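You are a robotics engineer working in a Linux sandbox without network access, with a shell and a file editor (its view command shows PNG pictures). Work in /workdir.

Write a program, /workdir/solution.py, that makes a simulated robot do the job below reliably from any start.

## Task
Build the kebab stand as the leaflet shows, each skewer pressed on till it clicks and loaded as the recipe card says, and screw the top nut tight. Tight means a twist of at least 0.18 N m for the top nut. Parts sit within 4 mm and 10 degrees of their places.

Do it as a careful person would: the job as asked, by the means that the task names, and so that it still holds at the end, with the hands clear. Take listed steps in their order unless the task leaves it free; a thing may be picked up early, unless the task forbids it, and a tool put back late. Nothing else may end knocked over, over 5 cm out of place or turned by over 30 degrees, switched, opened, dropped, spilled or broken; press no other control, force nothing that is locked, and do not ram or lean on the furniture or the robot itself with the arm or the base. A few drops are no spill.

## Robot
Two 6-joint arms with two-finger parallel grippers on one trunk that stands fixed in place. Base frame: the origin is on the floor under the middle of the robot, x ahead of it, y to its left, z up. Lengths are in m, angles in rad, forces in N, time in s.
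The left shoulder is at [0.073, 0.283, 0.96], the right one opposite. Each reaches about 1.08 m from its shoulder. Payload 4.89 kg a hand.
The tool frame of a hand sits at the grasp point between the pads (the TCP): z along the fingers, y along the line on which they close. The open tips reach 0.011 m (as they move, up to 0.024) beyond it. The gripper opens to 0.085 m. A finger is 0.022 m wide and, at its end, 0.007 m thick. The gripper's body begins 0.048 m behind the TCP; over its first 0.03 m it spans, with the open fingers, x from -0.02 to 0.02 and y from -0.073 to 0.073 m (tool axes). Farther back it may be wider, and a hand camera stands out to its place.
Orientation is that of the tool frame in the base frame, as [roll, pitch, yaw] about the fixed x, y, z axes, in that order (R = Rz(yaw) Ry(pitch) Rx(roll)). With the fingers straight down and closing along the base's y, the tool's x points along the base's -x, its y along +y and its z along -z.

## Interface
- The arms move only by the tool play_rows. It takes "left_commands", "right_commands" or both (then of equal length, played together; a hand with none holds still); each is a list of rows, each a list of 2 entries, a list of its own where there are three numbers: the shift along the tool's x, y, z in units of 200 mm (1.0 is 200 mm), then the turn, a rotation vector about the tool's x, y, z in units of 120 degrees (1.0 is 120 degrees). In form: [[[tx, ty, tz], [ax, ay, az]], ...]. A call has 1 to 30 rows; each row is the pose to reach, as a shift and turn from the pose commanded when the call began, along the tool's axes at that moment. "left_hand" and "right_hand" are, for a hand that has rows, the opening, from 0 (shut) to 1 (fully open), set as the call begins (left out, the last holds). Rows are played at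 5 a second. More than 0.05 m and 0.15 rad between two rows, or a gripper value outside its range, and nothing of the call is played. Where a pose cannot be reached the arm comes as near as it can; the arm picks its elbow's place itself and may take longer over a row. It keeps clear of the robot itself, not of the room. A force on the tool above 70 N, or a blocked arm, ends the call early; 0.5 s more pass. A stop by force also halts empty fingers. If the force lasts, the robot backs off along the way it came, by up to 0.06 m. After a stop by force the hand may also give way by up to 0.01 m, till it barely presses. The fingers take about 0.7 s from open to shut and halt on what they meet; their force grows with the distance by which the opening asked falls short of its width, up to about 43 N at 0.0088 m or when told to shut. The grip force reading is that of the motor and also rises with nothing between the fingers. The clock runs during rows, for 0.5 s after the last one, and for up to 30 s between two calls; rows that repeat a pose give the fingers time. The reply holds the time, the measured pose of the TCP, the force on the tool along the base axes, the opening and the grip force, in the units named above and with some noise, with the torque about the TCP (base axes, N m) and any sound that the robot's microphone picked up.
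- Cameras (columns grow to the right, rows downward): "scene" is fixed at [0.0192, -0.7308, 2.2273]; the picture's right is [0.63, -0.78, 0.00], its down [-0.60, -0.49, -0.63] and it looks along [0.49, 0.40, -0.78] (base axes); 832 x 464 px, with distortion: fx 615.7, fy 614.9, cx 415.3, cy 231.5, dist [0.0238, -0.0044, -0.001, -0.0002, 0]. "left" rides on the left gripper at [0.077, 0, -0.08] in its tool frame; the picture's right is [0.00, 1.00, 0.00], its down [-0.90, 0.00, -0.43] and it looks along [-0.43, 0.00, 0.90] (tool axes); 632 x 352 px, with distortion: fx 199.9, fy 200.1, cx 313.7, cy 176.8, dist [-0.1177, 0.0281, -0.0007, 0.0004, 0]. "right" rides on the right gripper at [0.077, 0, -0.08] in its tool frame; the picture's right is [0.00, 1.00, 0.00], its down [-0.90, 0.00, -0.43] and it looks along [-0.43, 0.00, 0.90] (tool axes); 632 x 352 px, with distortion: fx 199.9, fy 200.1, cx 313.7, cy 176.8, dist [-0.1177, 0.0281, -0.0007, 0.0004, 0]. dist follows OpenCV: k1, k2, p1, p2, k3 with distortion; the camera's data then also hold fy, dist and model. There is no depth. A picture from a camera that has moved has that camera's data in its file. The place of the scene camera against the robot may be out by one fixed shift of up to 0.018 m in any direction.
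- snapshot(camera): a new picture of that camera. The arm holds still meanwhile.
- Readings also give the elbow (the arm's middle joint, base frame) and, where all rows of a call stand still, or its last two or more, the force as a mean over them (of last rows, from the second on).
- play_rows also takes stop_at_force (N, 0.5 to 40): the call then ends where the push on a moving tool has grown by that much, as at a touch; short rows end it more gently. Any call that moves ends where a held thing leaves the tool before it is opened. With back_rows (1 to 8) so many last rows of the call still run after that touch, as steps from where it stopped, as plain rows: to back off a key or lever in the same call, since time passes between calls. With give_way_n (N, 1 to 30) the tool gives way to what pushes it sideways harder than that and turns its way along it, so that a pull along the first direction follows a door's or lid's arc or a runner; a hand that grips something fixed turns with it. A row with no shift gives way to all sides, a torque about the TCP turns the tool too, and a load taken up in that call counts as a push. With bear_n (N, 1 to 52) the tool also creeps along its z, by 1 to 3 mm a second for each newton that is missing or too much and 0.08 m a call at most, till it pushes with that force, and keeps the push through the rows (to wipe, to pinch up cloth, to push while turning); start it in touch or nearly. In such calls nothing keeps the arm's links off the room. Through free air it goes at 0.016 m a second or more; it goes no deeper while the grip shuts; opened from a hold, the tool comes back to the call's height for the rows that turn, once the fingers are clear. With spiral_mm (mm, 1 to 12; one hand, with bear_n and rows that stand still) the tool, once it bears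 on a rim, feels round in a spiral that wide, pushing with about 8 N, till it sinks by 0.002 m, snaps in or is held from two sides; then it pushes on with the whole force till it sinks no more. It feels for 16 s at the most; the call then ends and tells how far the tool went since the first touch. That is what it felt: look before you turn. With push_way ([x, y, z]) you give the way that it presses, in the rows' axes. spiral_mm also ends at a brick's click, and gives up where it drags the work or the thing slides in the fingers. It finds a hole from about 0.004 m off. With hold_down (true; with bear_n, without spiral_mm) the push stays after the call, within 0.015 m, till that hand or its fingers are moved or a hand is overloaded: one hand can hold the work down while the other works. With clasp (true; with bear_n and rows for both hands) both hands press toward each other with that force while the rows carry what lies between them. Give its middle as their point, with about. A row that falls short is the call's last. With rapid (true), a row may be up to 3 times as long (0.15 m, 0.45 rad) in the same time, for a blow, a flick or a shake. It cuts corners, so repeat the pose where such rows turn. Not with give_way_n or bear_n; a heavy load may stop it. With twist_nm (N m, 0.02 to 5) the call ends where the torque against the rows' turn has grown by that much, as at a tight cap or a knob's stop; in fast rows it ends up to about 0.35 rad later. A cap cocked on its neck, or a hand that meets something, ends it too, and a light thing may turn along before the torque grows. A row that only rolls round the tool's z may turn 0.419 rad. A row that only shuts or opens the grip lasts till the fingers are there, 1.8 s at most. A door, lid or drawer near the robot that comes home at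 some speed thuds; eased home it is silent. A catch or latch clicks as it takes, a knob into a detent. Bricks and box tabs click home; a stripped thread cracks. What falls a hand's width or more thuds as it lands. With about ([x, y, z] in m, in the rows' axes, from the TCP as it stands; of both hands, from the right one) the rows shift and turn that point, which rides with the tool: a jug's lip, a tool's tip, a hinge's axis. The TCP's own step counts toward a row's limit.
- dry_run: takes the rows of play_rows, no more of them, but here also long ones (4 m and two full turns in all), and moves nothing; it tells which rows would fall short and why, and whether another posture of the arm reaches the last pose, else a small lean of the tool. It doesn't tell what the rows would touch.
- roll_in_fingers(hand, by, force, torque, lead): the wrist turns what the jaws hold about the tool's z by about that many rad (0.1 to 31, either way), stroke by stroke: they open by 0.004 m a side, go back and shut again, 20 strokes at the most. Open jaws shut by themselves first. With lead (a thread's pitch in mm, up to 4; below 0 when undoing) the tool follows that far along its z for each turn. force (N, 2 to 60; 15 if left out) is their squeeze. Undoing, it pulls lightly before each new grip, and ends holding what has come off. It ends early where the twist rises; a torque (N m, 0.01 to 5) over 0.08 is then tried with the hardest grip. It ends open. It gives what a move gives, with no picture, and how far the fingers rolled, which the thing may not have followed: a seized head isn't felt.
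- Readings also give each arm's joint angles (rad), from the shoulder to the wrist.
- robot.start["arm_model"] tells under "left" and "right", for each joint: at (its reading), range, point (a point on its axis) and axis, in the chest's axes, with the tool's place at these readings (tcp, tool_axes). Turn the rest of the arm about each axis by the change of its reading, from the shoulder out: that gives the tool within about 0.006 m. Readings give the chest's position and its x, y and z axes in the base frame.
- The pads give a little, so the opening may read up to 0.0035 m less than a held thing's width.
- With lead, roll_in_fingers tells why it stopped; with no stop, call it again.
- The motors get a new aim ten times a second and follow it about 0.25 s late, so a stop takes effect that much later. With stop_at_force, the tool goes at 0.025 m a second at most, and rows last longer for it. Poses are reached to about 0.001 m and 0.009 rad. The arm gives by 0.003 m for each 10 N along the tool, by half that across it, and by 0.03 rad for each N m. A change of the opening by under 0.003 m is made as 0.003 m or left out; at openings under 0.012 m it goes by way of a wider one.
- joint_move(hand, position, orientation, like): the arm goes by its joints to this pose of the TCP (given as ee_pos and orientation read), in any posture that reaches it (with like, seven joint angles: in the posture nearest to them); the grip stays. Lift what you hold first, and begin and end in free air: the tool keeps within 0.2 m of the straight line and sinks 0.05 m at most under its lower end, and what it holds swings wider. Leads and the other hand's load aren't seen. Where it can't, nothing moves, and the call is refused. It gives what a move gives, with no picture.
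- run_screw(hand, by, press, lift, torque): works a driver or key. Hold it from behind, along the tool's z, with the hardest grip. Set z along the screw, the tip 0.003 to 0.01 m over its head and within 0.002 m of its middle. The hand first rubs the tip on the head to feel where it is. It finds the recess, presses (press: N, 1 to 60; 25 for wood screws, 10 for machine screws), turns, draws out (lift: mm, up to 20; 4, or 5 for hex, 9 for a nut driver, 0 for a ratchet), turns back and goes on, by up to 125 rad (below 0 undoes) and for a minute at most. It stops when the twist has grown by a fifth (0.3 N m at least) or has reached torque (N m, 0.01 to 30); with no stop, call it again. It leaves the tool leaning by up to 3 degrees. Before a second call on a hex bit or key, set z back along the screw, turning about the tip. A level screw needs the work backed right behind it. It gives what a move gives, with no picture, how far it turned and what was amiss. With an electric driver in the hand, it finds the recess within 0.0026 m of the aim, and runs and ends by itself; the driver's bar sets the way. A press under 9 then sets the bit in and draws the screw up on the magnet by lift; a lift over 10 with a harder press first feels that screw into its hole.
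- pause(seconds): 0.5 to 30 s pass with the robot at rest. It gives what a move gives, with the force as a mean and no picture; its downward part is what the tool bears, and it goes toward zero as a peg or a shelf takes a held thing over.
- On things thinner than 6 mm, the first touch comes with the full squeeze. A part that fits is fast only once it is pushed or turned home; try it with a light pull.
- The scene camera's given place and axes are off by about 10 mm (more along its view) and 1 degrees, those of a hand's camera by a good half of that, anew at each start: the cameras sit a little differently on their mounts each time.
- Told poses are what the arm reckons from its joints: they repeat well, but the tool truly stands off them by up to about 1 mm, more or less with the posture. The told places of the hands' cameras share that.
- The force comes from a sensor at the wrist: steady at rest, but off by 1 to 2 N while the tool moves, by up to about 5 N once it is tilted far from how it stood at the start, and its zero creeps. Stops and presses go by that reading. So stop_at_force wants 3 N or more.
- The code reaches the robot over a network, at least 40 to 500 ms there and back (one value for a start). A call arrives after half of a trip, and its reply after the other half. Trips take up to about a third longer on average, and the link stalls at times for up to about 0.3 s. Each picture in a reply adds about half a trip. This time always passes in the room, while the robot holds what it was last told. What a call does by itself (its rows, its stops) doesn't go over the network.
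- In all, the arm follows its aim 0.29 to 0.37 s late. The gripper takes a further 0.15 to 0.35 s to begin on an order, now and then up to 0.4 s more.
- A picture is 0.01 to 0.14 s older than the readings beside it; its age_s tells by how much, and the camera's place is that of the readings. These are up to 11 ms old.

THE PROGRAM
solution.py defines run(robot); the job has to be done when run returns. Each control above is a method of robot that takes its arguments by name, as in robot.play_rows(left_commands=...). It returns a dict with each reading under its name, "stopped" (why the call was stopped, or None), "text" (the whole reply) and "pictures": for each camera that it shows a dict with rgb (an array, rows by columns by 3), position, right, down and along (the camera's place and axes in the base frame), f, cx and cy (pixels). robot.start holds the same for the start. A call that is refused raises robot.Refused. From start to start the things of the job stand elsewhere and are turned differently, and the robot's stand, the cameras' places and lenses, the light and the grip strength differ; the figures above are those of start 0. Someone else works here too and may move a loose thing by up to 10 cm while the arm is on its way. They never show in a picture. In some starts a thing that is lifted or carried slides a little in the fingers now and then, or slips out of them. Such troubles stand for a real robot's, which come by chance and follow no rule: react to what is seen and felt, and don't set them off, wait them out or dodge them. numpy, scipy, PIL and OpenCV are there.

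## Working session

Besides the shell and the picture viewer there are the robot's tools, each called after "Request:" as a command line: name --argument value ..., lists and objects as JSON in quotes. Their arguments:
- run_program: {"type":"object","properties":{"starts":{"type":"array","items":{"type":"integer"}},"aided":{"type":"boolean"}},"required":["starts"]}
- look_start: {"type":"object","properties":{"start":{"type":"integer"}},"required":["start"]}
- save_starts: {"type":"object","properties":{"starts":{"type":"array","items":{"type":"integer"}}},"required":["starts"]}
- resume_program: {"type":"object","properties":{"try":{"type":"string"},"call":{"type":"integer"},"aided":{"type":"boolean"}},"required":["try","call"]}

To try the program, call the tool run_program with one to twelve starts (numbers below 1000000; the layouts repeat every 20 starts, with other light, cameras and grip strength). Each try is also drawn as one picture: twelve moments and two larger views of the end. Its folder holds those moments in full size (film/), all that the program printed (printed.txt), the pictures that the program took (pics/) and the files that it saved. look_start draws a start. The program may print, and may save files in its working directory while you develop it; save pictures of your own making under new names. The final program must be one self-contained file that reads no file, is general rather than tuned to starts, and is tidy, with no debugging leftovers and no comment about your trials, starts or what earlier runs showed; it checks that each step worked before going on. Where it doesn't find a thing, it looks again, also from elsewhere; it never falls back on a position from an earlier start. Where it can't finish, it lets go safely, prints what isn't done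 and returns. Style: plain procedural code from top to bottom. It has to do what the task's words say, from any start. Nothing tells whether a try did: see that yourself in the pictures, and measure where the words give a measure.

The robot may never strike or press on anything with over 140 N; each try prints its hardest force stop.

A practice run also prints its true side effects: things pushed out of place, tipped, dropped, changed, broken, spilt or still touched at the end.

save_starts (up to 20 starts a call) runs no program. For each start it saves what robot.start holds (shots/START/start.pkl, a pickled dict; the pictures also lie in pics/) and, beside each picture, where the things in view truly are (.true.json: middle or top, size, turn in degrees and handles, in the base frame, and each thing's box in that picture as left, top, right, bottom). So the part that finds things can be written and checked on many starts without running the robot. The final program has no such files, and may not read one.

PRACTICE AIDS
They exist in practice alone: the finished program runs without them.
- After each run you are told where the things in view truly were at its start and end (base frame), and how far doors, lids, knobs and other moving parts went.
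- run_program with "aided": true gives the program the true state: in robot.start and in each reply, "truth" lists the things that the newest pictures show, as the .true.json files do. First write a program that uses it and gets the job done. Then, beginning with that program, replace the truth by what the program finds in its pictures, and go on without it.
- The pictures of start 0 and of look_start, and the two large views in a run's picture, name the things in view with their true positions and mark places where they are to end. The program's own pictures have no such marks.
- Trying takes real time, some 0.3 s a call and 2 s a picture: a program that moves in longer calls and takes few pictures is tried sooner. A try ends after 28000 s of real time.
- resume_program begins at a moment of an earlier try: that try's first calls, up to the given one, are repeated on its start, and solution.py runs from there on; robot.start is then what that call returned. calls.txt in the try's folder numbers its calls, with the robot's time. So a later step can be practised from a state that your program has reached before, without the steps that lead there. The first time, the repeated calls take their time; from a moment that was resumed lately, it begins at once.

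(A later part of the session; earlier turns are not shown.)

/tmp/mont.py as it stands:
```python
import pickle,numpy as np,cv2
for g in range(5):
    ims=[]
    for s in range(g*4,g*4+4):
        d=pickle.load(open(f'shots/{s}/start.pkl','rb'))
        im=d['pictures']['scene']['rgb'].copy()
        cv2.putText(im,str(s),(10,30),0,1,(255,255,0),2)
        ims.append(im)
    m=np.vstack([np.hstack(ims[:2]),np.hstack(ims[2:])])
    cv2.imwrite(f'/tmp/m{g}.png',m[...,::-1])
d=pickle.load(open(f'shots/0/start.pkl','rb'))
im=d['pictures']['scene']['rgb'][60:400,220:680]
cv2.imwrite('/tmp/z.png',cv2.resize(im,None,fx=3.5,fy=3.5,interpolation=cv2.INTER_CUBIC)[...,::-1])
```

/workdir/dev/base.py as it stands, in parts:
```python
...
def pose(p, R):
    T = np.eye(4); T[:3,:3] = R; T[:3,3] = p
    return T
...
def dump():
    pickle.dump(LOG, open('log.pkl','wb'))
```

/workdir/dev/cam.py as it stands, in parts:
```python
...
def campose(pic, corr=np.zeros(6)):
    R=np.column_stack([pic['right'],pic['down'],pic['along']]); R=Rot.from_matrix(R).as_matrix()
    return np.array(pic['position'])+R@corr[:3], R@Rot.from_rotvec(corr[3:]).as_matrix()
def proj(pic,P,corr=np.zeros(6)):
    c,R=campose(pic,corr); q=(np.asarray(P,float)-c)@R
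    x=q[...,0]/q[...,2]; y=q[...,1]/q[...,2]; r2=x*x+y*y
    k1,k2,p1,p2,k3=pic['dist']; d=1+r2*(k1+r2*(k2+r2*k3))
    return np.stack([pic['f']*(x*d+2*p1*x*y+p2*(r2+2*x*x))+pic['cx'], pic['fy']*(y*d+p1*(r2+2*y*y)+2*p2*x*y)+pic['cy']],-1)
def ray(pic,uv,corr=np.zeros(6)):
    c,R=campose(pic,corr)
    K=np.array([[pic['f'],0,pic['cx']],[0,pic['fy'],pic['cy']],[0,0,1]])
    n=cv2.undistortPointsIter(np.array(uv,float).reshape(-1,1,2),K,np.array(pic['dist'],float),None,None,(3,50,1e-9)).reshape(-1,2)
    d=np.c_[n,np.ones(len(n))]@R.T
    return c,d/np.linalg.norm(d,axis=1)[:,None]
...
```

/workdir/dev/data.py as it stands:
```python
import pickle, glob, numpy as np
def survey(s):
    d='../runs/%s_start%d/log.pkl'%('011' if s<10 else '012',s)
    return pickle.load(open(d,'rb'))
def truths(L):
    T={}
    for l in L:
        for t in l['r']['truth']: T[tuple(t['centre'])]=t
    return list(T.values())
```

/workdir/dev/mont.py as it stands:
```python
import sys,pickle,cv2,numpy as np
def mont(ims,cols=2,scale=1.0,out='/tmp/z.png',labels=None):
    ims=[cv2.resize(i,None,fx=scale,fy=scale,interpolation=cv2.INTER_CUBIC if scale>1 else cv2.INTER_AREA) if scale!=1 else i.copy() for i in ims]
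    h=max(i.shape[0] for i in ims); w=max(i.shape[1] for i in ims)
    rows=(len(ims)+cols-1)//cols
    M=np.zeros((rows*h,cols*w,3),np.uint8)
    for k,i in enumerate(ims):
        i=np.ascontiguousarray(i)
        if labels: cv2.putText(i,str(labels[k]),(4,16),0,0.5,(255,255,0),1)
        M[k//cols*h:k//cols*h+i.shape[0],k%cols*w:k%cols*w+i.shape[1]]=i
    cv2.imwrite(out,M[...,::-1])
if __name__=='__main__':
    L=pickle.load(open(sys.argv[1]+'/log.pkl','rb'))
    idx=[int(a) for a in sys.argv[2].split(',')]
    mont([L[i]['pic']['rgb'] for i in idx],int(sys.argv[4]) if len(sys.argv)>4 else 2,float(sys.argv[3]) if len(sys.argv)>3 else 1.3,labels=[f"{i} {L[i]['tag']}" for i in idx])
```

```bash
cd /workdir/dev; python -c "
import pickle
for r in ('004','005','007','008','009','010'):
    L=pickle.load(open('../runs/%s_start10/log.pkl'%r,'rb'))
    print(r,[(i,l['tag'],l['cam'][0],l['pic']['position'].round(2).tolist()) for i,l in enumerate(L)])
"; cat > d5.py <<'EOF'
from cam import *; from data import *
import sys
np.set_printoptions(suppress=True,precision=3,linewidth=200)
sift=cv2.SIFT_create(contrastThreshold=0.01)
for s in (0,1,4,8,14,16):
    L=survey(s); V=[l['pic'] for l in L]
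    F=[]
    for p in V:
        g=cv2.resize(cv2.cvtColor(p['rgb'],cv2.COLOR_RGB2GRAY),None,fx=2,fy=2,interpolation=cv2.INTER_CUBIC)
        k,d=sift.detectAndCompute(g,None); uv=(np.array([q.pt for q in k])-0.5)/2
        F.append((ray(p,uv),d))
    P=[]
    for i in range(len(V)):
        for j in range(i):
            if L[i]['cam']!=L[j]['cam']: continue
            (c1,d1),f1=F[i]; (c2,d2),f2=F[j]
            if np.linalg.norm(c1-c2)<0.08: continue
            for m,n in cv2.BFMatcher().knnMatch(f1,f2,k=2):
                if m.distance<0.7*n.distance:
                    a,b=d1[m.queryIdx],d2[m.trainIdx]
                    if a@b>0.985: continue
                    t=np.linalg.lstsq(np.c_[a,-b],c2-c1,rcond=None)[0]
                    if t.min()>0.12 and np.linalg.norm(c1+t[0]*a-c2-t[1]*b)<0.008: P.append((c1+t[0]*a+c2+t[1]*b)/2)
    P=np.array(P)
    Q=P[(P[:,2]>0.785)&(P[:,0]>0.9)&(P[:,0]<1.4)&(abs(P[:,1])<0.6)]
    rng=np.random.default_rng(0)
    for k in range(2):
        best=None
        for it in range(3000):
            if len(Q)<4: break
            a,b,c=Q[rng.choice(len(Q),3,replace=False)]; n=np.cross(b-a,c-a); n/=np.linalg.norm(n)+1e-12
            if abs(n[0])<0.6: continue
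            inl=abs((Q-a)@n)<0.005
            if best is None or inl.sum()>best.sum(): best=inl
        if best is None: break
        X=Q[best]; n=np.linalg.svd(X-X.mean(0))[2][2]; n*=-np.sign(n[0])
        print(s,len(X),'lean',np.degrees(np.arcsin(n[2])).round(1),'yaw',np.degrees(np.arctan2(-n[1],-n[0])).round(1),X.min(0),X.max(0)); Q=Q[~best]
    O=P[(P[:,2]>0.6)&((abs(P[:,1])>0.62))]
    print('   side',len(O),O[np.argsort(-O[:,2])][:6].tolist().__repr__()[:0],O[np.argsort(-O[:,2])][:5].round(2).tolist())
EOF
python d5.py
```

```text
004 [(0, 'skew', 'r', [0.53, -0.26, 0.83]), (1, 'skewtop', 'r', [0.54, -0.26, 0.87]), (2, 'nut', 'r', [0.64, -0.44, 0.83]), (3, 'cup', 'r', [0.69, -0.53, 0.83]), (4, 'nut top', 'r', [0.65, -0.44, 0.88]), (5, 'holder', 'r', [0.75, -0.36, 0.84]), (6, 'post', 'r', [0.65, -0.02, 0.92]), (7, 'pegs', 'r', [0.64, -0.02, 0.84])]
005 [(0, 'pre', 'r', [0.62, -0.21, 0.93]), (1, 'held', 'r', [0.62, -0.21, 0.93]), (2, 'lifted', 'r', [0.62, -0.21, 1.01]), (3, 'over', 'r', [0.73, -0.13, 1.01]), (4, 'over', 'l', [0.76, 0.23, 0.88]), (5, 'over2', 'r', [0.72, -0.13, 0.95]), (6, 'over2', 'l', [0.76, 0.23, 0.88]), (7, 'touch', 'r', [0.72, -0.13, 0.94]), (8, 'touch', 'l', [0.76, 0.23, 0.88]), (9, 'pressed', 'r', [0.73, -0.13, 0.91]), (10, 'pressed', 'l', [0.76, 0.23, 0.88]), (11, 'after', 'r', [0.73, -0.13, 1.03]), (12, 'after', 'l', [0.76, 0.23, 0.88])]
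007 [(0, 'over2', 'r', [0.78, -0.07, 0.93]), (1, 'kebab', 'r', [0.78, -0.06, 1.02]), (2, 'upright', 'r', [0.78, -0.06, 1.02]), (3, 'over2', 'r', [0.7, 0.06, 0.93]), (4, 'kebab', 'r', [0.7, 0.06, 1.03]), (5, 'upright', 'r', [0.7, 0.06, 1.03]), (6, 'over2', 'r', [0.69, -0.1, 0.93]), (7, 'kebab', 'r', [0.7, -0.1, 1.02]), (8, 'upright', 'r', [0.7, -0.1, 1.02]), (9, 'held', 'r', [0.56, 0.03, 1.05]), (10, 'over', 'r', [0.69, -0.1, 1.0]), (11, 'on', 'r', [0.69, -0.1, 0.92]), (12, 'corn', 'r', [0.69, -0.1, 1.04]), (13, 'kebab', 'r', [0.69, -0.1, 1.04]), (14, 'held', 'r', [0.59, 0.13, 1.05]), (15, 'over', 'r', [0.7, -0.1, 1.0]), (16, 'on', 'r', [0.7, -0.1, 0.92]), (17, 'corn', 'r', [0.7, -0.1, 1.04]), (18, 'kebab', 'r', [0.7, -0.1, 1.04])]
008 [(0, 'kebab', 'r', [0.7, -0.1, 1.04]), (1, 'pre', 'r', [0.78, -0.37, 0.86]), (2, 'held', 'r', [0.78, -0.36, 0.94]), (3, 'over', 'r', [0.75, -0.09, 1.03]), (4, 'on', 'r', [0.75, -0.09, 1.02]), (5, 'spiral', 'r', [0.75, -0.09, 1.02]), (6, 'three', 'r', [0.75, -0.09, 1.07]), (7, 'kebab', 'r', [0.75, -0.09, 1.07]), (8, 'pre', 'r', [0.7, -0.53, 0.85]), (9, 'held', 'r', [0.7, -0.53, 1.04]), (10, 'over', 'r', [0.71, -0.02, 1.03]), (11, 'on', 'r', [0.71, -0.02, 0.98]), (12, 'butter', 'r', [0.71, -0.02, 1.04]), (13, 'kebab', 'r', [0.71, -0.02, 1.04]), (14, 'pre', 'r', [0.66, -0.4, 0.86]), (15, 'held', 'r', [0.66, -0.4, 1.04]), (16, 'over', 'r', [0.71, -0.02, 1.03]), (17, 'on', 'r', [0.71, -0.02, 1.02])]
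009 [(0, 'kebab', 'r', [0.7, -0.1, 1.04]), (1, 'pre', 'r', [0.77, -0.38, 0.85]), (2, 'held', 'r', [0.77, -0.38, 1.04]), (3, 'over', 'r', [0.75, -0.09, 1.03]), (4, 'on', 'r', [0.75, -0.09, 0.97]), (5, 'three', 'r', [0.75, -0.09, 1.03]), (6, 'kebab', 'r', [0.75, -0.09, 1.03]), (7, 'pre', 'r', [0.7, -0.53, 0.85]), (8, 'held', 'r', [0.7, -0.53, 1.04]), (9, 'over', 'r', [0.71, -0.02, 1.03]), (10, 'on', 'r', [0.71, -0.02, 0.98]), (11, 'butter', 'r', [0.71, -0.02, 1.04]), (12, 'kebab', 'r', [0.71, -0.02, 1.04]), (13, 'pre', 'r', [0.66, -0.4, 0.86]), (14, 'held', 'r', [0.66, -0.4, 1.04]), (15, 'over', 'r', [0.71, -0.02, 1.03]), (16, 'on', 'r', [0.72, -0.02, 1.03]), (17, 'kebab', 'r', [0.71, -0.02, 1.02]), (18, 'kebab', 'r', [0.72, -0.02, 1.02]), (19, 'kebab', 'r', [0.72, -0.02, 1.02]), (20, 'kebab', 'r', [0.72, -0.02, 1.02]), (21, 'kebab', 'r', [0.72, -0.02, 1.02]), (22, 'rolled', 'r', [0.72, -0.02, 1.02])]
010 [(0, 'kebab', 'r', [0.75, -0.09, 1.03]), (1, 'butter', 'r', [0.7, -0.5, 1.04]), (2, 'pre', 'r', [0.7, -0.53, 0.85]), (3, 'held', 'r', [0.7, -0.53, 1.04]), (4, 'over', 'r', [0.71, -0.02, 1.03]), (5, 'on', 'r', [0.71, -0.02, 0.99]), (6, 'butter', 'r', [0.71, -0.02, 1.05]), (7, 'kebab', 'r', [0.71, -0.02, 1.05]), (8, 'pre', 'r', [0.66, -0.41, 0.86]), (9, 'held', 'r', [0.66, -0.41, 1.04]), (10, 'over', 'r', [0.71, -0.02, 1.03]), (11, 'on', 'r', [0.71, -0.02, 1.02]), (12, 'start', 'l', [0.79, 0.24, 0.95]), (13, 'kebab', 'l', [0.79, 0.24, 0.95]), (14, 'kebab', 'l', [0.79, 0.24, 0.95]), (15, 'kebab', 'l', [0.79, 0.24, 0.95]), (16, 'kebab', 'l', [0.79, 0.24, 0.95]), (17, 'kebab', 'l', [0.79, 0.24, 0.95]), (18, 'kebab', 'l', [0.79, 0.24, 0.95]), (19, 'kebab', 'l', [0.79, 0.24, 0.95]), (20, 'rolled', 'r', [0.72, 0.0, 1.02])]
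0 361 lean 28.5 yaw 0.4 [ 1.057 -0.504  0.786] [1.141 0.578 0.945]
0 162 lean 29.4 yaw -13.5 [ 1.038 -0.195  0.785] [1.176 0.317 0.936]
   side 4  [[1.33, 0.63, 0.74], [0.79, 0.67, 0.74], [1.39, 0.68, 0.73], [1.05, 0.79, 0.73]]
1 610 lean 30.5 yaw -1.2 [ 1.001 -0.474  0.785] [1.107 0.218 0.945]
1 286 lean 30.4 yaw -16.9 [ 0.998 -0.14   0.785] [1.133 0.346 0.921]
   side 8  [[0.76, 0.72, 0.76], [1.28, 0.63, 0.75], [0.77, 0.71, 0.75], [0.74, 0.71, 0.74], [0.94, 0.79, 0.74]]
4 196 lean 32.2 yaw -6.7 [ 0.969 -0.407  0.786] [1.098 0.354 0.89 ]
4 80 lean 32.1 yaw 6.8 [ 1.044 -0.035  0.787] [1.138 0.361 0.904]
   side 7  [[1.32, -0.78, 0.83], [0.57, 0.66, 0.75], [0.89, 0.75, 0.74], [0.91, 0.74, 0.73], [0.95, 0.75, 0.73]]
8 434 lean 29.7 yaw -14.4 [ 0.978 -0.086  0.785] [1.112 0.244 0.952]
8 378 lean 29.3 yaw 1.0 [ 0.973 -0.555  0.786] [1.061 0.072 0.939]
   side 5  [[0.63, 0.75, 0.74], [0.8, 0.74, 0.73], [0.81, 0.67, 0.73], [0.8, 0.75, 0.73], [0.89, 0.72, 0.72]]
14 407 lean 30.1 yaw -12.6 [ 0.987 -0.385  0.785] [1.137 0.022 0.949]
14 192 lean 29.7 yaw 7.1 [ 0.993 -0.075  0.786] [1.084 0.421 0.922]
   side 2  [[0.67, 0.69, 0.72], [0.89, 0.85, 0.71]]
16 208 lean 30.0 yaw 17.3 [ 0.955 -0.424  0.786] [1.179 0.224 0.936]
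16 117 lean 29.9 yaw -12.4 [ 1.032 -0.195  0.785] [1.18  0.388 0.933]
   side 4  [[0.88, 0.66, 0.75], [0.99, 0.75, 0.74], [0.89, 0.77, 0.73], [0.92, -1.01, 0.65]]
```

```bash
cd /workdir/dev; python -c "
import pickle; from mont import mont
g=lambda r:pickle.load(open('../runs/%s_start10/log.pkl'%r,'rb'))
A,B,C,D,E=g('004'),g('005'),g('007'),g('009'),g('010')
l=[A[0],A[2],A[3],A[5],A[7],B[2],B[3],C[9],C[10],C[18],D[2],D[3],E[3],E[4],E[9],E[10],E[11],E[20]]
mont([x['pic']['rgb'][20:300,150:480] for x in l],5,1.15,labels=[x['tag'] for x in l])
"
```

```text
(no output)
```

View /tmp/z.png

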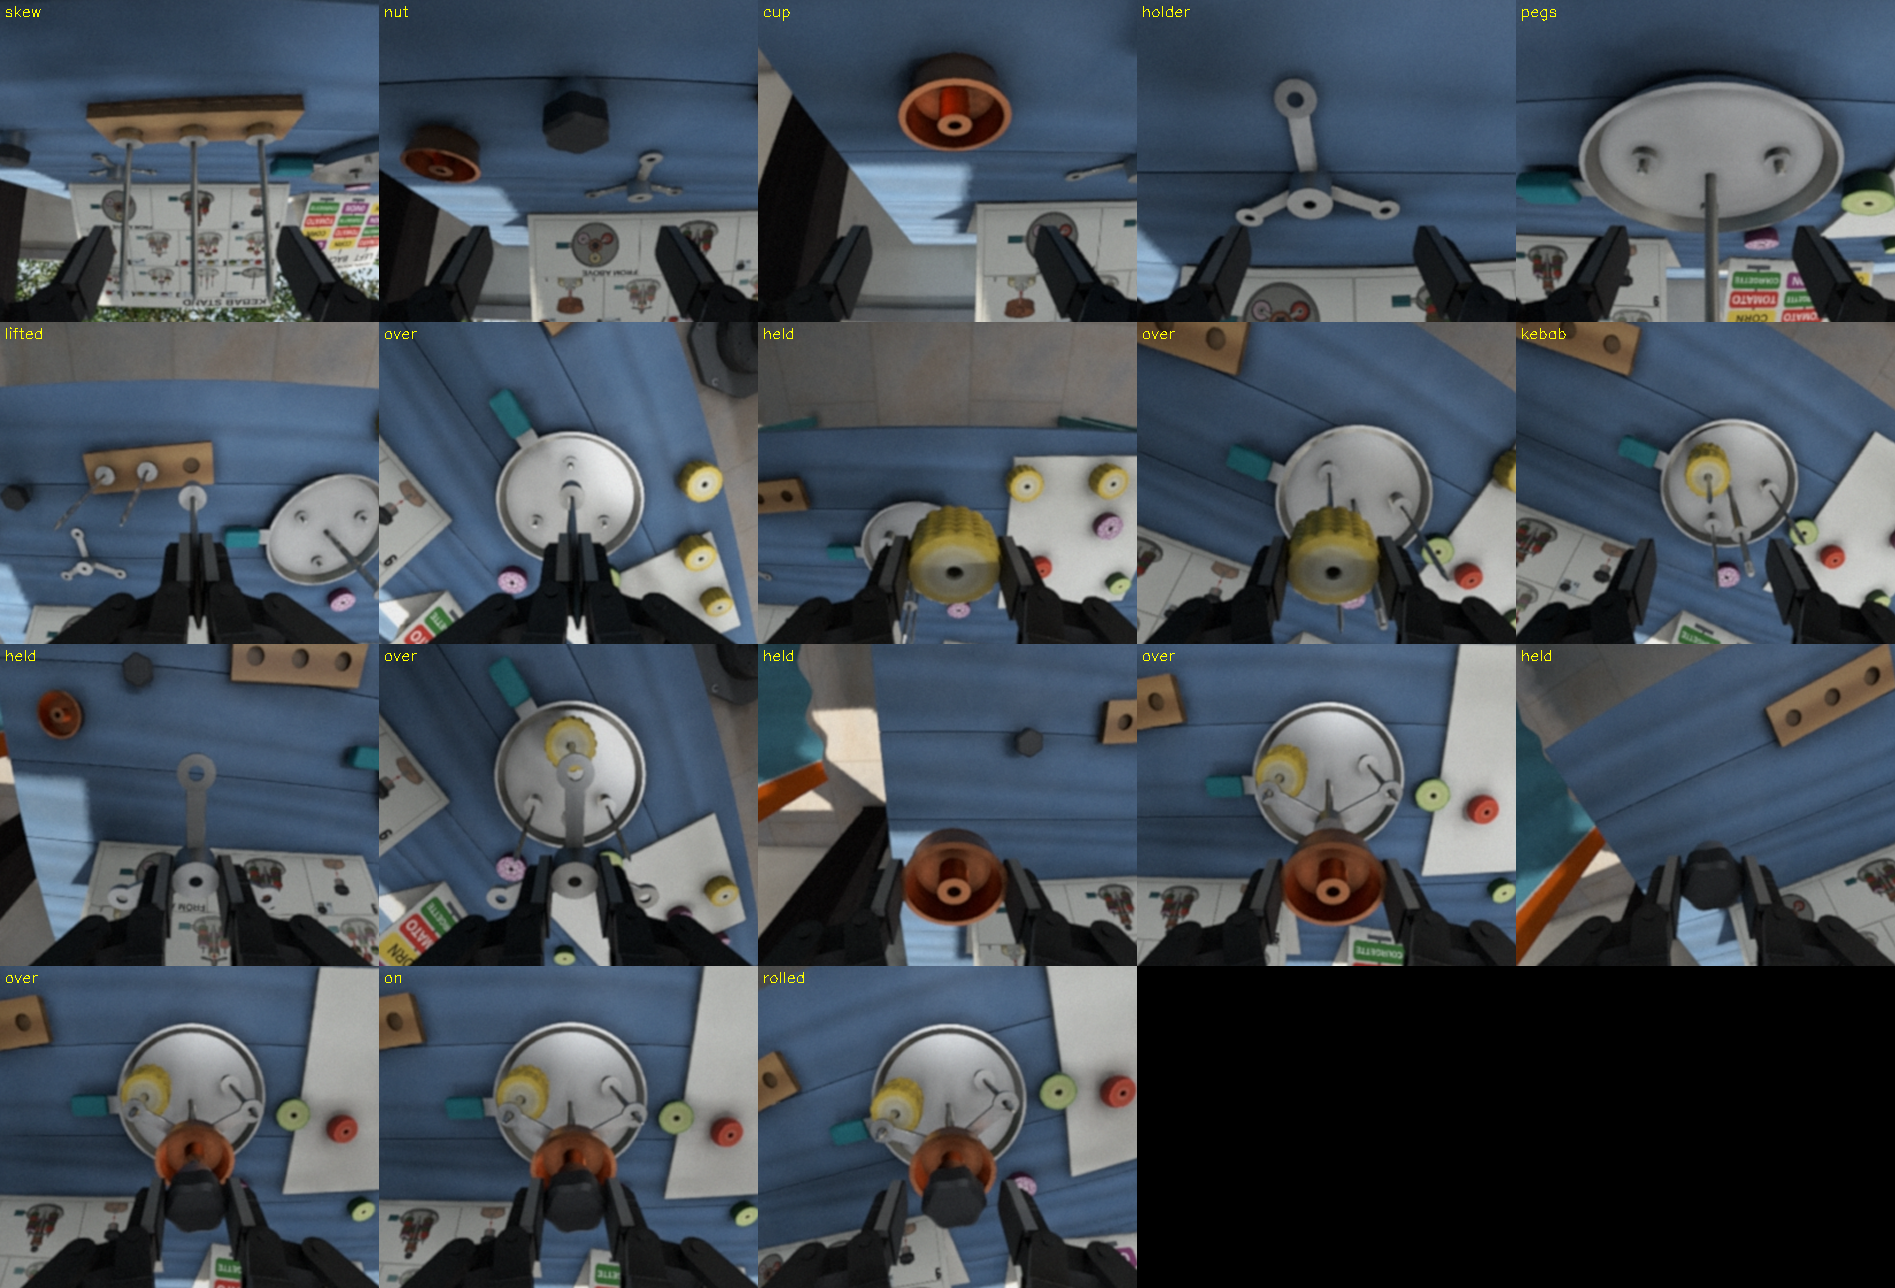

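```bash
mkdir -p /workdir/src; cd /workdir/dev; cat > d6.py <<'EOF'
from cam import *; from data import *
import collections
st=collections.defaultdict(list)
def bal(p):
    g=np.stack(np.meshgrid(np.arange(0.68,1.0,0.005),np.arange(-0.55,0.5,0.005),[0.745]),-1).reshape(-1,3)
    c,R=campose(p); q=(g-c)@R; uv=proj(p,g)
    ok=(q[:,2]>0.05)&(np.hypot(q[:,0],q[:,1])<1.5*q[:,2])&(uv.min(1)>1)&(uv[:,0]<630)&(uv[:,1]<210)
    px=p['rgb'][uv[ok,1].astype(int),uv[ok,0].astype(int)].astype(float)+1
    rb=np.log(px[:,0]/px[:,2]); blue=rb<np.percentile(rb,10)+0.2
    return (p['rgb']/np.median(px[blue],0)*[0.298,0.386,0.5]).astype(np.float32)
for s in range(20):
    L=survey(s); T=truths(L)
    for l in L:
        p=l['pic']; im=bal(p); hsv=cv2.cvtColor(im,cv2.COLOR_RGB2HSV); c,R=campose(p)
        for t in T:
            n=t['name'].split()[0]
            a=np.arange(16)*np.pi/8; ring=np.c_[np.cos(a),np.sin(a),0*a]
            if n in('corn','onion','tomato','courgette'):
                if t['tilt']>2: continue
                P=np.array([*t['centre'][:2],t['foot_top_z'][1]])+ring*(t['size'][0]/2-0.005)
            elif n=='kebab':
                a=np.radians(t['yaw']); P=np.array([*(t['centre'][:2]+0.1*np.array([np.cos(a),np.sin(a)])),0.76])+ring*0.003; n='handle'
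            elif n=='butter': P=np.array([*t['centre'][:2],0.755])+ring*0.018
            elif n=='upright': P=np.array([*t['centre'][:2],0.755])+ring*0.018; n='rack'
            else: continue
            d=P.mean(0)-c
            if d@R[:,2]<0.05 or -d[2]/np.linalg.norm(d)<0.7: continue
            uv=proj(p,P)
            if uv.min()<3 or uv[:,0].max()>628 or uv[:,1].max()>210: continue
            x=im[uv[:,1].round().astype(int),uv[:,0].round().astype(int)]
            st[n].append(np.median(x,0))
for n,v in st.items():
    h=cv2.cvtColor(np.array(v,np.float32)[None],cv2.COLOR_RGB2HSV)[0]
    if n in('tomato','butter'): h[:,0]=(h[:,0]+180)%360-180
    q=[1,5,50,95,99]
    print(n,len(v),'H',np.percentile(h[:,0],q).round(),'S',np.percentile(h[:,1],q).round(2),'V',np.percentile(h[:,2],q).round(2))
EOF
python d6.py
```

```text
rack 100 H [ 15.  22.  29.  37. 133.] S [0.08 0.25 0.39 0.47 0.47] V [0.3  0.34 0.47 0.59 0.61]
handle 121 H [188. 189. 190. 193. 194.] S [0.59 0.62 0.66 0.7  0.71] V [0.33 0.36 0.51 0.57 0.59]
onion 382 H [229. 272. 306. 320. 326.] S [0.07 0.1  0.16 0.21 0.27] V [0.45 0.54 0.68 0.82 0.88]
corn 312 H [ 38.  40.  47.  57. 214.] S [0.12 0.19 0.43 0.56 0.58] V [0.48 0.59 0.8  0.95 1.02]
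tomato 342 H [-136.  -51.    7.   11.   13.] S [0.08 0.14 0.56 0.7  0.75] V [0.37 0.44 0.68 0.85 0.91]
courgette 319 H [ 62.  65.  72. 110. 211.] S [0.12 0.16 0.28 0.32 0.36] V [0.4  0.54 0.74 0.88 0.92]
butter 33 H [10. 14. 18. 24. 29.] S [0.34 0.49 0.66 0.9  0.91] V [0.19 0.22 0.35 0.48 0.56]
```

```bash
cd /workdir/src; cat > a_head.py <<'EOF'
"""Build the kebab stand: skewers, four layers of food, holder, butter cup and top nut.

Only the hand cameras are used. A hand's pose is [x, y, z, yaw, tilt]: the tool points straight down at
tilt 0, and leans about its closing axis otherwise. A thing's pose is the 4x4 frame of the middle of its
underside. Lengths are in m, angles in rad.
"""
import heapq
import itertools
from types import SimpleNamespace

import cv2
import numpy as np
from scipy import ndimage
from scipy.optimize import least_squares, linear_sum_assignment
from scipy.spatial.transform import Rotation

# ---------------------------------------------------------------- the workplace and the parts

SIDE = {"right": -1, "left": 1}
TABLE, BOARD = 0.740, 0.748                 # heights of the table top and the cutting board
RACK_FLOOR = 0.745                          # where a skewer's foot stands in the rack
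TABLE_COLOUR = np.array([0.298, 0.386, 0.5])
WORK_AREA = (0.50, 1.24, -0.80, 0.70)       # x from, x to, y from, y to
SIGN_LEAN, SIGN_HEIGHT = 0.5, 0.27          # leaflet and recipe card: set-back per height, and height

FOODS = ("corn", "onion", "courgette", "tomato")
SIZE = {  # radius, height
    "corn": (0.024, 0.026), "onion": (0.0225, 0.017), "courgette": (0.0205, 0.019), "tomato": (0.020, 0.022),
    "skewer": (0.011, 0.132), "holder": (0.012, 0.018), "cup": (0.027, 0.022), "nut": (0.017, 0.028),
    "stand": (0.091, 0.172), "rack": (0.075, 0.015),
}
PEG_RADIUS = 0.052
PEG_ANGLES = np.radians([210, 90, -30])     # LEFT, BACK and RIGHT on the card, counted from the handle
PEG_SEAT, FOOT_HEIGHT = 0.750, 0.018
COLLAR_TOP, POST_TOP = 0.860, 0.912
THREAD_PITCH = 0.001

UP = np.array([0.0, 0.0, 1.0])
job = SimpleNamespace()


class Trouble(Exception):
    """A step did not work out; it may be tried again."""


# ---------------------------------------------------------------- geometry

def wrap(angle, period=2 * np.pi):
    return (angle + period / 2) % period - period / 2


def heading(angle):
    angle = np.asarray(angle, float)
    return np.stack([np.cos(angle), np.sin(angle), np.zeros_like(angle)], -1)


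def frame(position, yaw=0.0):
    result = np.eye(4)
    result[:3, :3] = Rotation.from_rotvec(UP * yaw).as_matrix()
    result[:3, 3] = position
    return result


def yaw_of(pose):
    return np.arctan2(pose[1, 0], pose[0, 0])


def lean_of(pose):
    return np.arccos(np.clip(pose[2, 2], -1, 1))


def apply(pose, points):
    return np.asarray(points) @ pose[:3, :3].T + pose[:3, 3]


def tool_frames(poses):
    """4x4 frames of the tool for one or many hand poses."""
    poses = np.asarray(poses, float)
    ahead, tilt = heading(poses[..., 3]), poses[..., 4, None]
    result = np.zeros(poses.shape[:-1] + (4, 4))
    result[..., :3, 0] = -np.cos(tilt) * ahead - np.sin(tilt) * UP
    result[..., :3, 1] = heading(poses[..., 3] + np.pi / 2)
    result[..., :3, 2] = np.sin(tilt) * ahead - np.cos(tilt) * UP
    result[..., :3, 3] = poses[..., :3]
    result[..., 3, 3] = 1
    return result


def gripper_boxes(width):
    """Low and high corners of boxes round the half of the hand on the tool's +y side."""
    tip, pad = 0.024 - 0.013 * ((width - 0.012) / 0.073) ** 2, width / 2
    boxes = np.array([
        [-0.011, pad, tip - 0.012, 0.011, pad + 0.009, tip],
        [-0.011, pad, -0.020, 0.011, pad + 0.014, tip - 0.012],
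        [-0.020, max(pad - 0.012, 0.006), -0.048, 0.020, pad + 0.032, -0.017],
        [-0.020, -0.01, -0.100, 0.020, 0.073, -0.048],
        [-0.038, -0.01, -0.140, 0.038, 0.040, -0.080],
        [-0.056, -0.01, -0.122, -0.030, 0.018, -0.078],
        [0.057, -0.01, -0.120, 0.099, 0.018, -0.078],
        [0.030, -0.01, -0.130, 0.072, 0.018, -0.098]])
    return boxes[:, :3], boxes[:, 3:]

EOF
cat > b_vision.py <<'EOF'

# ---------------------------------------------------------------- pictures

def make_view(hand, picture, tool, width):
    """A picture with its camera, balanced on the table's colour, and a mask of what the fingers leave free."""
    axes = Rotation.from_matrix(np.column_stack([picture["right"], picture["down"], picture["along"]]))
    view = SimpleNamespace(
        hand=hand, tool=tool, axes=axes.as_matrix(), position=np.array(picture["position"]),
        focal=np.array([picture["f"], picture["fy"]]), centre=np.array([picture["cx"], picture["cy"]]),
        dist=picture["dist"], rgb=picture["rgb"].astype(np.float32))
    mask = np.ones(view.rgb.shape[:2], np.uint8)
    for low, high, side in [(low, high, side) for low, high in list(zip(*gripper_boxes(width)))[:4]
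                            for side in (1, -1)]:
        spans = [np.linspace(a - 0.004, b + 0.004, 4) for a, b in zip(np.maximum(low, [-1, -1, -0.062]), high)]
        corners = np.array(list(itertools.product(*spans))) * [1, side, 1]
        pixels = np.clip(project(view, apply(tool, corners), widest=9), -2000, 2000)
        cv2.fillConvexPoly(mask, cv2.convexHull(pixels.astype(np.int32)), 0)
    view.mask = cv2.erode(mask, np.ones((5, 5)), borderValue=0)

    pixels = project(view, ground_grid(0.01, TABLE))
    colours = sample(view.rgb, pixels)[sample(view.mask, pixels) > 0] + 1
    redness = np.log(colours[:, 0] / colours[:, 2])
    table = np.median(colours[redness < np.percentile(redness, 10) + 0.15], 0)
    job.casts[hand].append(table / table[2])
    view.rgb *= (TABLE_COLOUR / np.median(job.casts[hand], 0) / table[2]).astype(np.float32)
    return view


def camera(view, mount=None):
    """Place and axes of a view's camera, corrected for how it sits on its mount."""
    mount = job.mount[view.hand] if mount is None else mount
    return view.position + view.axes @ mount[:3], view.axes @ Rotation.from_rotvec(mount[3:]).as_matrix()


def project(view, points, mount=None, widest=2.2):
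    position, axes = camera(view, mount)
    local = (np.asarray(points) - position) @ axes
    flat = local[..., :2] / np.maximum(local[..., 2:], 1e-6)
    flat /= np.maximum(np.linalg.norm(flat, axis=-1, keepdims=True) / widest, 1)
    x, y = flat[..., 0], flat[..., 1]
    k1, k2, p1, p2, k3 = view.dist
    r2 = x * x + y * y
    radial = 1 + r2 * (k1 + r2 * (k2 + r2 * k3))
    bent = np.stack([x * radial + 2 * p1 * x * y + p2 * (r2 + 2 * x * x),
                     y * radial + p1 * (r2 + 2 * y * y) + 2 * p2 * x * y], -1)
    return bent * view.focal + view.centre


def sample(image, pixels):
    grid = pixels.reshape(len(pixels), -1, 2).astype(np.float32)
    values = cv2.remap(image, grid, None, cv2.INTER_LINEAR)
    return values.reshape(pixels.shape[:-1] + image.shape[2:])


def ground_grid(step, height, area=WORK_AREA):
    xs, ys = np.arange(area[0], area[1], step), np.arange(area[2], area[3], step)
    return np.stack(np.broadcast_arrays(xs[:, None], ys[None, :], height), -1)


def colour_classes(rgb):
    hue, saturation, value = np.moveaxis(cv2.cvtColor(rgb, cv2.COLOR_RGB2HSV), -1, 0)

    def hues(first, last, least_saturation):
        return ((hue - first) % 360 < last - first) & (saturation > least_saturation)

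    return {
        "table": hues(200, 230, 0.27) & (value > 0.22),
        "corn": hues(38, 60, 0.25) & (value > 0.3),
        "onion": hues(265, 340, 0.08) & (value > 0.15),
        "courgette": hues(61, 160, 0.16),
        "tomato": hues(-15, 14, 0.33) & (value > 0.36),
        "cup": hues(0, 30, 0.5) & (value < 0.5),
        "rack": hues(20, 38, 0.24) & (saturation < 0.56),
        "handle": hues(170, 198, 0.52),
        "grey": (saturation < 0.27) & (value > 0.3),
        "dark": (value < 0.3) & (rgb[..., 2] > 0.9 * rgb[..., 0]),
    }


# ---------------------------------------------------------------- finding things roughly

CELL = 0.002


def colour_maps(views, height, area=WORK_AREA):
    """For each colour class, a map of the level at this height: the share of the views that show it there."""
    grid = ground_grid(CELL, height, area)
    maps, total = {}, np.zeros(grid.shape[:2])
    for view in views:
        pixels = project(view, grid)
        offset = camera(view)[0] - grid
        distance = np.linalg.norm(offset, axis=-1)
        weight = sample(view.mask, pixels) * (offset[..., 2] / distance) ** 3
        total += weight
        for name, shown in colour_classes(sample(view.rgb, pixels)).items():
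            maps[name] = maps.get(name, 0) + weight * shown
    maps = {name: (summed / np.maximum(total, 0.02)).astype(np.float32) for name, summed in maps.items()}
    return dict(maps, grid=grid, seen=total > 0.02)


def mean_under(image, stencil, reach):
    """The mean of a map under a stencil, given as a test on x and y, for each place of the stencil."""
    steps = np.arange(-round(reach / CELL), round(reach / CELL) + 1) * CELL
    kernel = stencil(steps[:, None], steps[None, :]).astype(np.float32)
    return cv2.filter2D(image, -1, kernel / kernel.sum(), borderType=cv2.BORDER_CONSTANT)


def ring_mean(image, inner, outer):
    return mean_under(image, lambda x, y: (np.hypot(x, y) >= inner) & (np.hypot(x, y) <= outer), outer)


def bar_mean(image, yaws, start, end, half_width):
    def bars(x, y):
        along = np.array([x * np.cos(yaw) + y * np.sin(yaw) for yaw in yaws])
        across = np.array([y * np.cos(yaw) - x * np.sin(yaw) for yaw in yaws])
        return ((along >= start) & (along <= end) & (abs(across) <= half_width)).any(0)

    return mean_under(image, bars, end + half_width)


def likeness(kind, maps):
    """How much each place of the maps looks like a thing of this kind, and the thing's yaw there."""
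    radius = SIZE[kind][0]
    if kind == "stand":
        yaws = np.radians(np.arange(0, 360, 6))
        pan = ring_mean(1 - maps["table"], 0.06, 0.09) * ring_mean(maps["table"], 0.095, 0.11) ** 0.5
        scores = [pan * bar_mean(maps["handle"], [yaw], 0.112, 0.148, 0.01) for yaw in yaws]
    elif kind == "rack":
        yaws = np.radians(np.arange(0, 180, 4))
        scores = [bar_mean(maps["rack"], [yaw], -0.075, 0.075, 0.025) for yaw in yaws]
    elif kind == "holder":
        yaws = np.radians(np.arange(0, 120, 5))
        scores = [bar_mean(maps["grey"], yaw + PEG_ANGLES - PEG_ANGLES[0], 0, 0.058, 0.004)
                  - 1.5 * bar_mean(1 - maps["table"], yaw + PEG_ANGLES - PEG_ANGLES[0] + np.pi, 0.025, 0.06, 0.012)
                  for yaw in yaws]
    else:
        yaws = [0.0]
        colour = maps[{"nut": "dark", "skewer": "grey"}.get(kind, kind)]
        scores = [ring_mean(colour, {"corn": 0.016}.get(kind, 0.005), radius)
                  - 1.5 * ring_mean(colour, radius + 0.012, radius + 0.02)]
    return np.max(scores, 0), np.asarray(yaws)[np.argmax(scores, 0)]


def candidates(kind, maps, count, allowed=True):
    """The likeliest places of things of a kind, best first, as (score, x and y, yaw)."""
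    score, yaw = likeness(kind, maps)
    score = np.nan_to_num(score) * allowed
    found = []
    for _ in range(count):
        cell = np.unravel_index(score.argmax(), score.shape)
        place = maps["grid"][cell][:2]
        found.append((score[cell], place, yaw[cell]))
        score[np.linalg.norm(maps["grid"][..., :2] - place, axis=-1) < 0.035] = 0
    return found


def table_outline(maps):
    """Which cells belong to the table's top, and the points where its free part ends at the back."""
    blue = ndimage.binary_opening(maps["table"] > 0.5, np.ones((7, 3)))
    labels = ndimage.label(blue)[0]
    sizes = np.bincount(labels.ravel())
    blue &= sizes[labels] > 0.1 * sizes[1:].max()
    rows, columns = np.nonzero(blue)
    top = np.zeros(blue.shape, bool)
    back = []
    for column in range(columns.min(), columns.max() + 1):
        last = rows[columns == column].max(initial=rows.min())
        top[rows.min():last + 1, column] = True
        back.append(maps["grid"][last, column])
    return top, np.array(back)


# ---------------------------------------------------------------- calibrating a hand's camera

def find_hole(view, guess, reach):
    """The pixel of the dark hole in a piece of food whose top is near this point, or None."""
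    step, margin = 0.0005, 0.012
    grid = ground_grid(step, guess[2], np.repeat(guess[:2], 2) + (reach + margin) * np.array([-1, 1, -1, 1]))
    pixels = project(view, grid)
    offset = camera(view)[0] - guess
    if not sample(view.mask, pixels).all() or offset[2] < 0.62 * np.linalg.norm(offset):
        return None
    light = sample(view.rgb, pixels).max(-1)
    around = ndimage.gaussian_filter(light, 9)
    darkness = 1 - ndimage.gaussian_filter(light, 5) / around
    edge = round(margin / step)
    inner = darkness[edge:-edge, edge:-edge]
    row, column = np.unravel_index(inner.argmax(), inner.shape)
    if inner.max() < 0.05 or not (0 < row < inner.shape[0] - 1 and 0 < column < inner.shape[1] - 1):
        return None
    shift = [peak_offset(*inner[row - 1:row + 2, column]), peak_offset(*inner[row, column - 1:column + 2]), 0]
    return project(view, grid[row + edge, column + edge] + step * np.array(shift))


def peak_offset(before, peak, after):
    return np.clip(0.5 * (after - before) / np.maximum(2 * peak - before - after, 1e-9), -0.5, 0.5)


def calibrate(hand, views, tops):
    """Find how the camera sits on its mount, from the holes in the food as seen from many sides."""
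    tops = np.array(tops)
    unknowns = np.concatenate([job.mount[hand], tops.ravel()])
    for reach in (0.012, 0.006, 0.003):
        points = unknowns[6:].reshape(-1, 3)
        holes = [[find_hole(view, point, reach) for point in points] for view in views]
        seen = [[index for index, hole in enumerate(row) if hole is not None] for row in holes]
        pixels = np.array([hole for row in holes for hole in row if hole is not None])
        if len(pixels) < 20:
            raise Trouble(f"the {hand} camera sees too little of the food to be calibrated")

        def errors(values):
            points = values[6:].reshape(-1, 3)
            expected = [project(view, points[indices], values[:6]) for view, indices in zip(views, seen)]
            return np.concatenate([(np.concatenate(expected) - pixels).ravel(),
                                   values[:6] * [10, 10, 10, 5, 5, 5], 5 * (points - tops).ravel()])

        result = least_squares(errors, unknowns, loss="cauchy", f_scale=50 * reach, x_scale=0.001, max_nfev=40)
        unknowns = result.x
        job.mount[hand] = unknowns[:6]
    return unknowns[6:].reshape(-1, 3), np.median(abs(result.fun[:pixels.size])), seen

EOF
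cd ../dev; cat > lib.py <<'EOF'
import sys,glob,pickle,numpy as np
from data import *
from mont import mont
def load(*parts):
    src=''.join(open(f).read() for f in sorted(glob.glob('/workdir/src/[a-y]_*.py')) if not parts or f.split('/')[-1][0] in parts)
    open('/tmp/built_%s.py'%''.join(parts),'w').write(src)
    sys.path.insert(0,'/tmp'); return __import__('built_%s'%''.join(parts))
def reset(S):
    S.job.mount={h:np.zeros(6) for h in S.SIDE}; S.job.casts={h:[] for h in S.SIDE}
np.set_printoptions(suppress=True,precision=4,linewidth=200)
KIND={'kebab':'stand','butter':'cup','three-armed':'holder','upright':'skewer'}
def kind_of(t): n=t['name'].split()[0]; return KIND.get(n,n)
EOF
cat > v1.py <<'EOF'
from lib import *
import time,cv2
S=load('a','b')
for s in [int(a) for a in sys.argv[1:]] or range(20):
    reset(S); L=survey(s); T=truths(L); t0=time.time()
    V=[S.make_view(l['cam'],l['pic'],l['T'],0.085) for l in L]
    maps=S.colour_maps(V,0.76)
    top,back=S.table_outline(maps)
    tops=[];out=[];tt=[]
    for k in S.FOODS:
        c=S.candidates(k,maps,4,top)
        tr=[t for t in T if kind_of(t)==k]
        for sc,p,y in c[:3]:
            t=min(tr,key=lambda t:np.hypot(*(t['centre'][:2]-p))); tt.append(t)
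            if np.hypot(*(t['centre'][:2]-p))>0.015: print('   MISS',k,p)
            tops.append([*p,0.744+S.SIZE[k][1]])
        out.append('%s %.2f/%.2f'%(k[:3],c[2][0],c[3][0]))
    for k in ('stand','rack','holder','cup','nut'):
        c=S.candidates(k,maps,2,top); out.append('%s %.2f/%.2f'%(k,c[0][0],c[1][0]))
    print(s,' '.join(out),'t %.1f'%(time.time()-t0))
    for h in S.SIDE:
        P,e,seen=S.calibrate(h,[v for v in V if v.hand==h],tops)
        n=np.bincount(np.concatenate(seen).astype(int),minlength=12)
        D=np.array([P[i]-[*t['centre'][:2],(0.748 if t['foot_top_z'][0]>0.745 else 0.74)+S.SIZE[kind_of(t)][1]] for i,t in enumerate(tt) if t['tilt']<2 and n[i]>=3])*1000
        print('    ',h[0],S.job.mount[h],'med px %.3f'%e,'n',n.sum(),'mean',D.mean(0).round(2),'sd',D.std(0).round(2),'t %.1f'%(time.time()-t0))
    pickle.dump(S.job.mount,open('/tmp/mount%d.pkl'%s,'wb'))
mont([np.clip(v.rgb*255*(0.5+0.5*v.mask[...,None]),0,255).astype(np.uint8) for v in V[:2]],2,1.3)
EOF
python v1.py 2>&1 | tail -70
```

```text
/tmp/built_ab.py:228: RuntimeWarning: invalid value encountered in sqrt
  pan = ring_mean(1 - maps["table"], 0.06, 0.09) * ring_mean(maps["table"], 0.095, 0.11) ** 0.5
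0 cor 0.81/0.10 oni 0.91/0.08 cou 0.89/0.01 tom 0.81/0.04 stand 0.92/0.46 rack 0.72/0.58 holder 0.76/0.40 cup 0.63/0.15 nut 0.89/0.46 t 3.5
     r [-0.0006 -0.002   0.0058  0.0042 -0.0001  0.0086] med px 0.044 n 31 mean [ 0.79 -0.01  0.08] sd [0.27 0.41 0.44] t 4.1
     l [ 0.0011  0.0021 -0.0028  0.0014  0.0049  0.0086] med px 0.063 n 57 mean [ 0.97 -0.5   1.07] sd [0.27 0.29 0.65] t 4.9
1 cor 0.74/0.10 oni 0.84/0.17 cou 0.86/0.06 tom 0.81/0.04 stand 0.92/0.46 rack 0.70/0.56 holder 0.74/0.39 cup 0.74/0.10 nut 0.91/0.26 t 3.3
     r [-0.0019 -0.0036  0.0032 -0.0047 -0.005  -0.0066] med px 0.049 n 49 mean [-0.85 -0.02 -2.19] sd [0.36 0.25 0.44] t 4.1
     l [-0.0085 -0.0001  0.0033  0.0021  0.0094  0.0067] med px 0.062 n 66 mean [-1.09 -0.23 -1.34] sd [0.15 0.37 0.37] t 4.7
2 cor 0.36/0.17 oni 0.64/0.09 cou 0.56/0.01 tom 0.48/0.01 stand 0.61/0.37 rack 0.66/0.53 holder 0.54/0.49 cup 0.67/0.14 nut 0.77/0.24 t 3.4
     r [-0.0032  0.0055  0.0069 -0.0028 -0.     -0.0078] med px 0.046 n 49 mean [ 0.45 -0.05 -1.3 ] sd [0.5  0.4  0.45] t 4.3
     l [ 0.0008 -0.0057 -0.0122  0.0081  0.0069  0.0134] med px 0.058 n 51 mean [ 1.09  0.28 -0.94] sd [0.26 0.45 0.44] t 5.4
3 cor 0.69/0.41 oni 0.89/0.13 cou 0.87/0.09 tom 0.81/0.05 stand 0.92/0.43 rack 0.71/0.59 holder 0.69/0.37 cup 0.76/0.17 nut 0.91/0.26 t 3.3
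     r [ 0.0021 -0.0037  0.0007 -0.0078  0.0029  0.0003] med px 0.036 n 53 mean [-0.48  0.16 -0.48] sd [0.19 0.35 0.33] t 3.9
     l [ 0.0041  0.0034  0.0113  0.0076 -0.0074 -0.0051] med px 0.038 n 49 mean [-0.23  0.16 -0.37] sd [0.18 0.3  0.34] t 4.6
4 cor 0.43/0.07 oni 0.64/0.06 cou 0.59/0.12 tom 0.61/0.09 stand 0.63/0.36 rack 0.56/0.47 holder 0.35/0.34 cup 0.59/0.15 nut 0.76/0.36 t 3.4
Traceback (most recent call last):
  File "/workdir/dev/v1.py", line 22, in <module>
    P,e,seen=S.calibrate(h,[v for v in V if v.hand==h],tops)
             ~~~~~~~~~~~^^^^^^^^^^^^^^^^^^^^^^^^^^^^^^^^^^^^
  File "/tmp/built_ab.py", line 311, in calibrate
    raise Trouble(f"the {hand} camera sees too little of the food to be calibrated")
built_ab.Trouble: the right camera sees too little of the food to be calibrated
```

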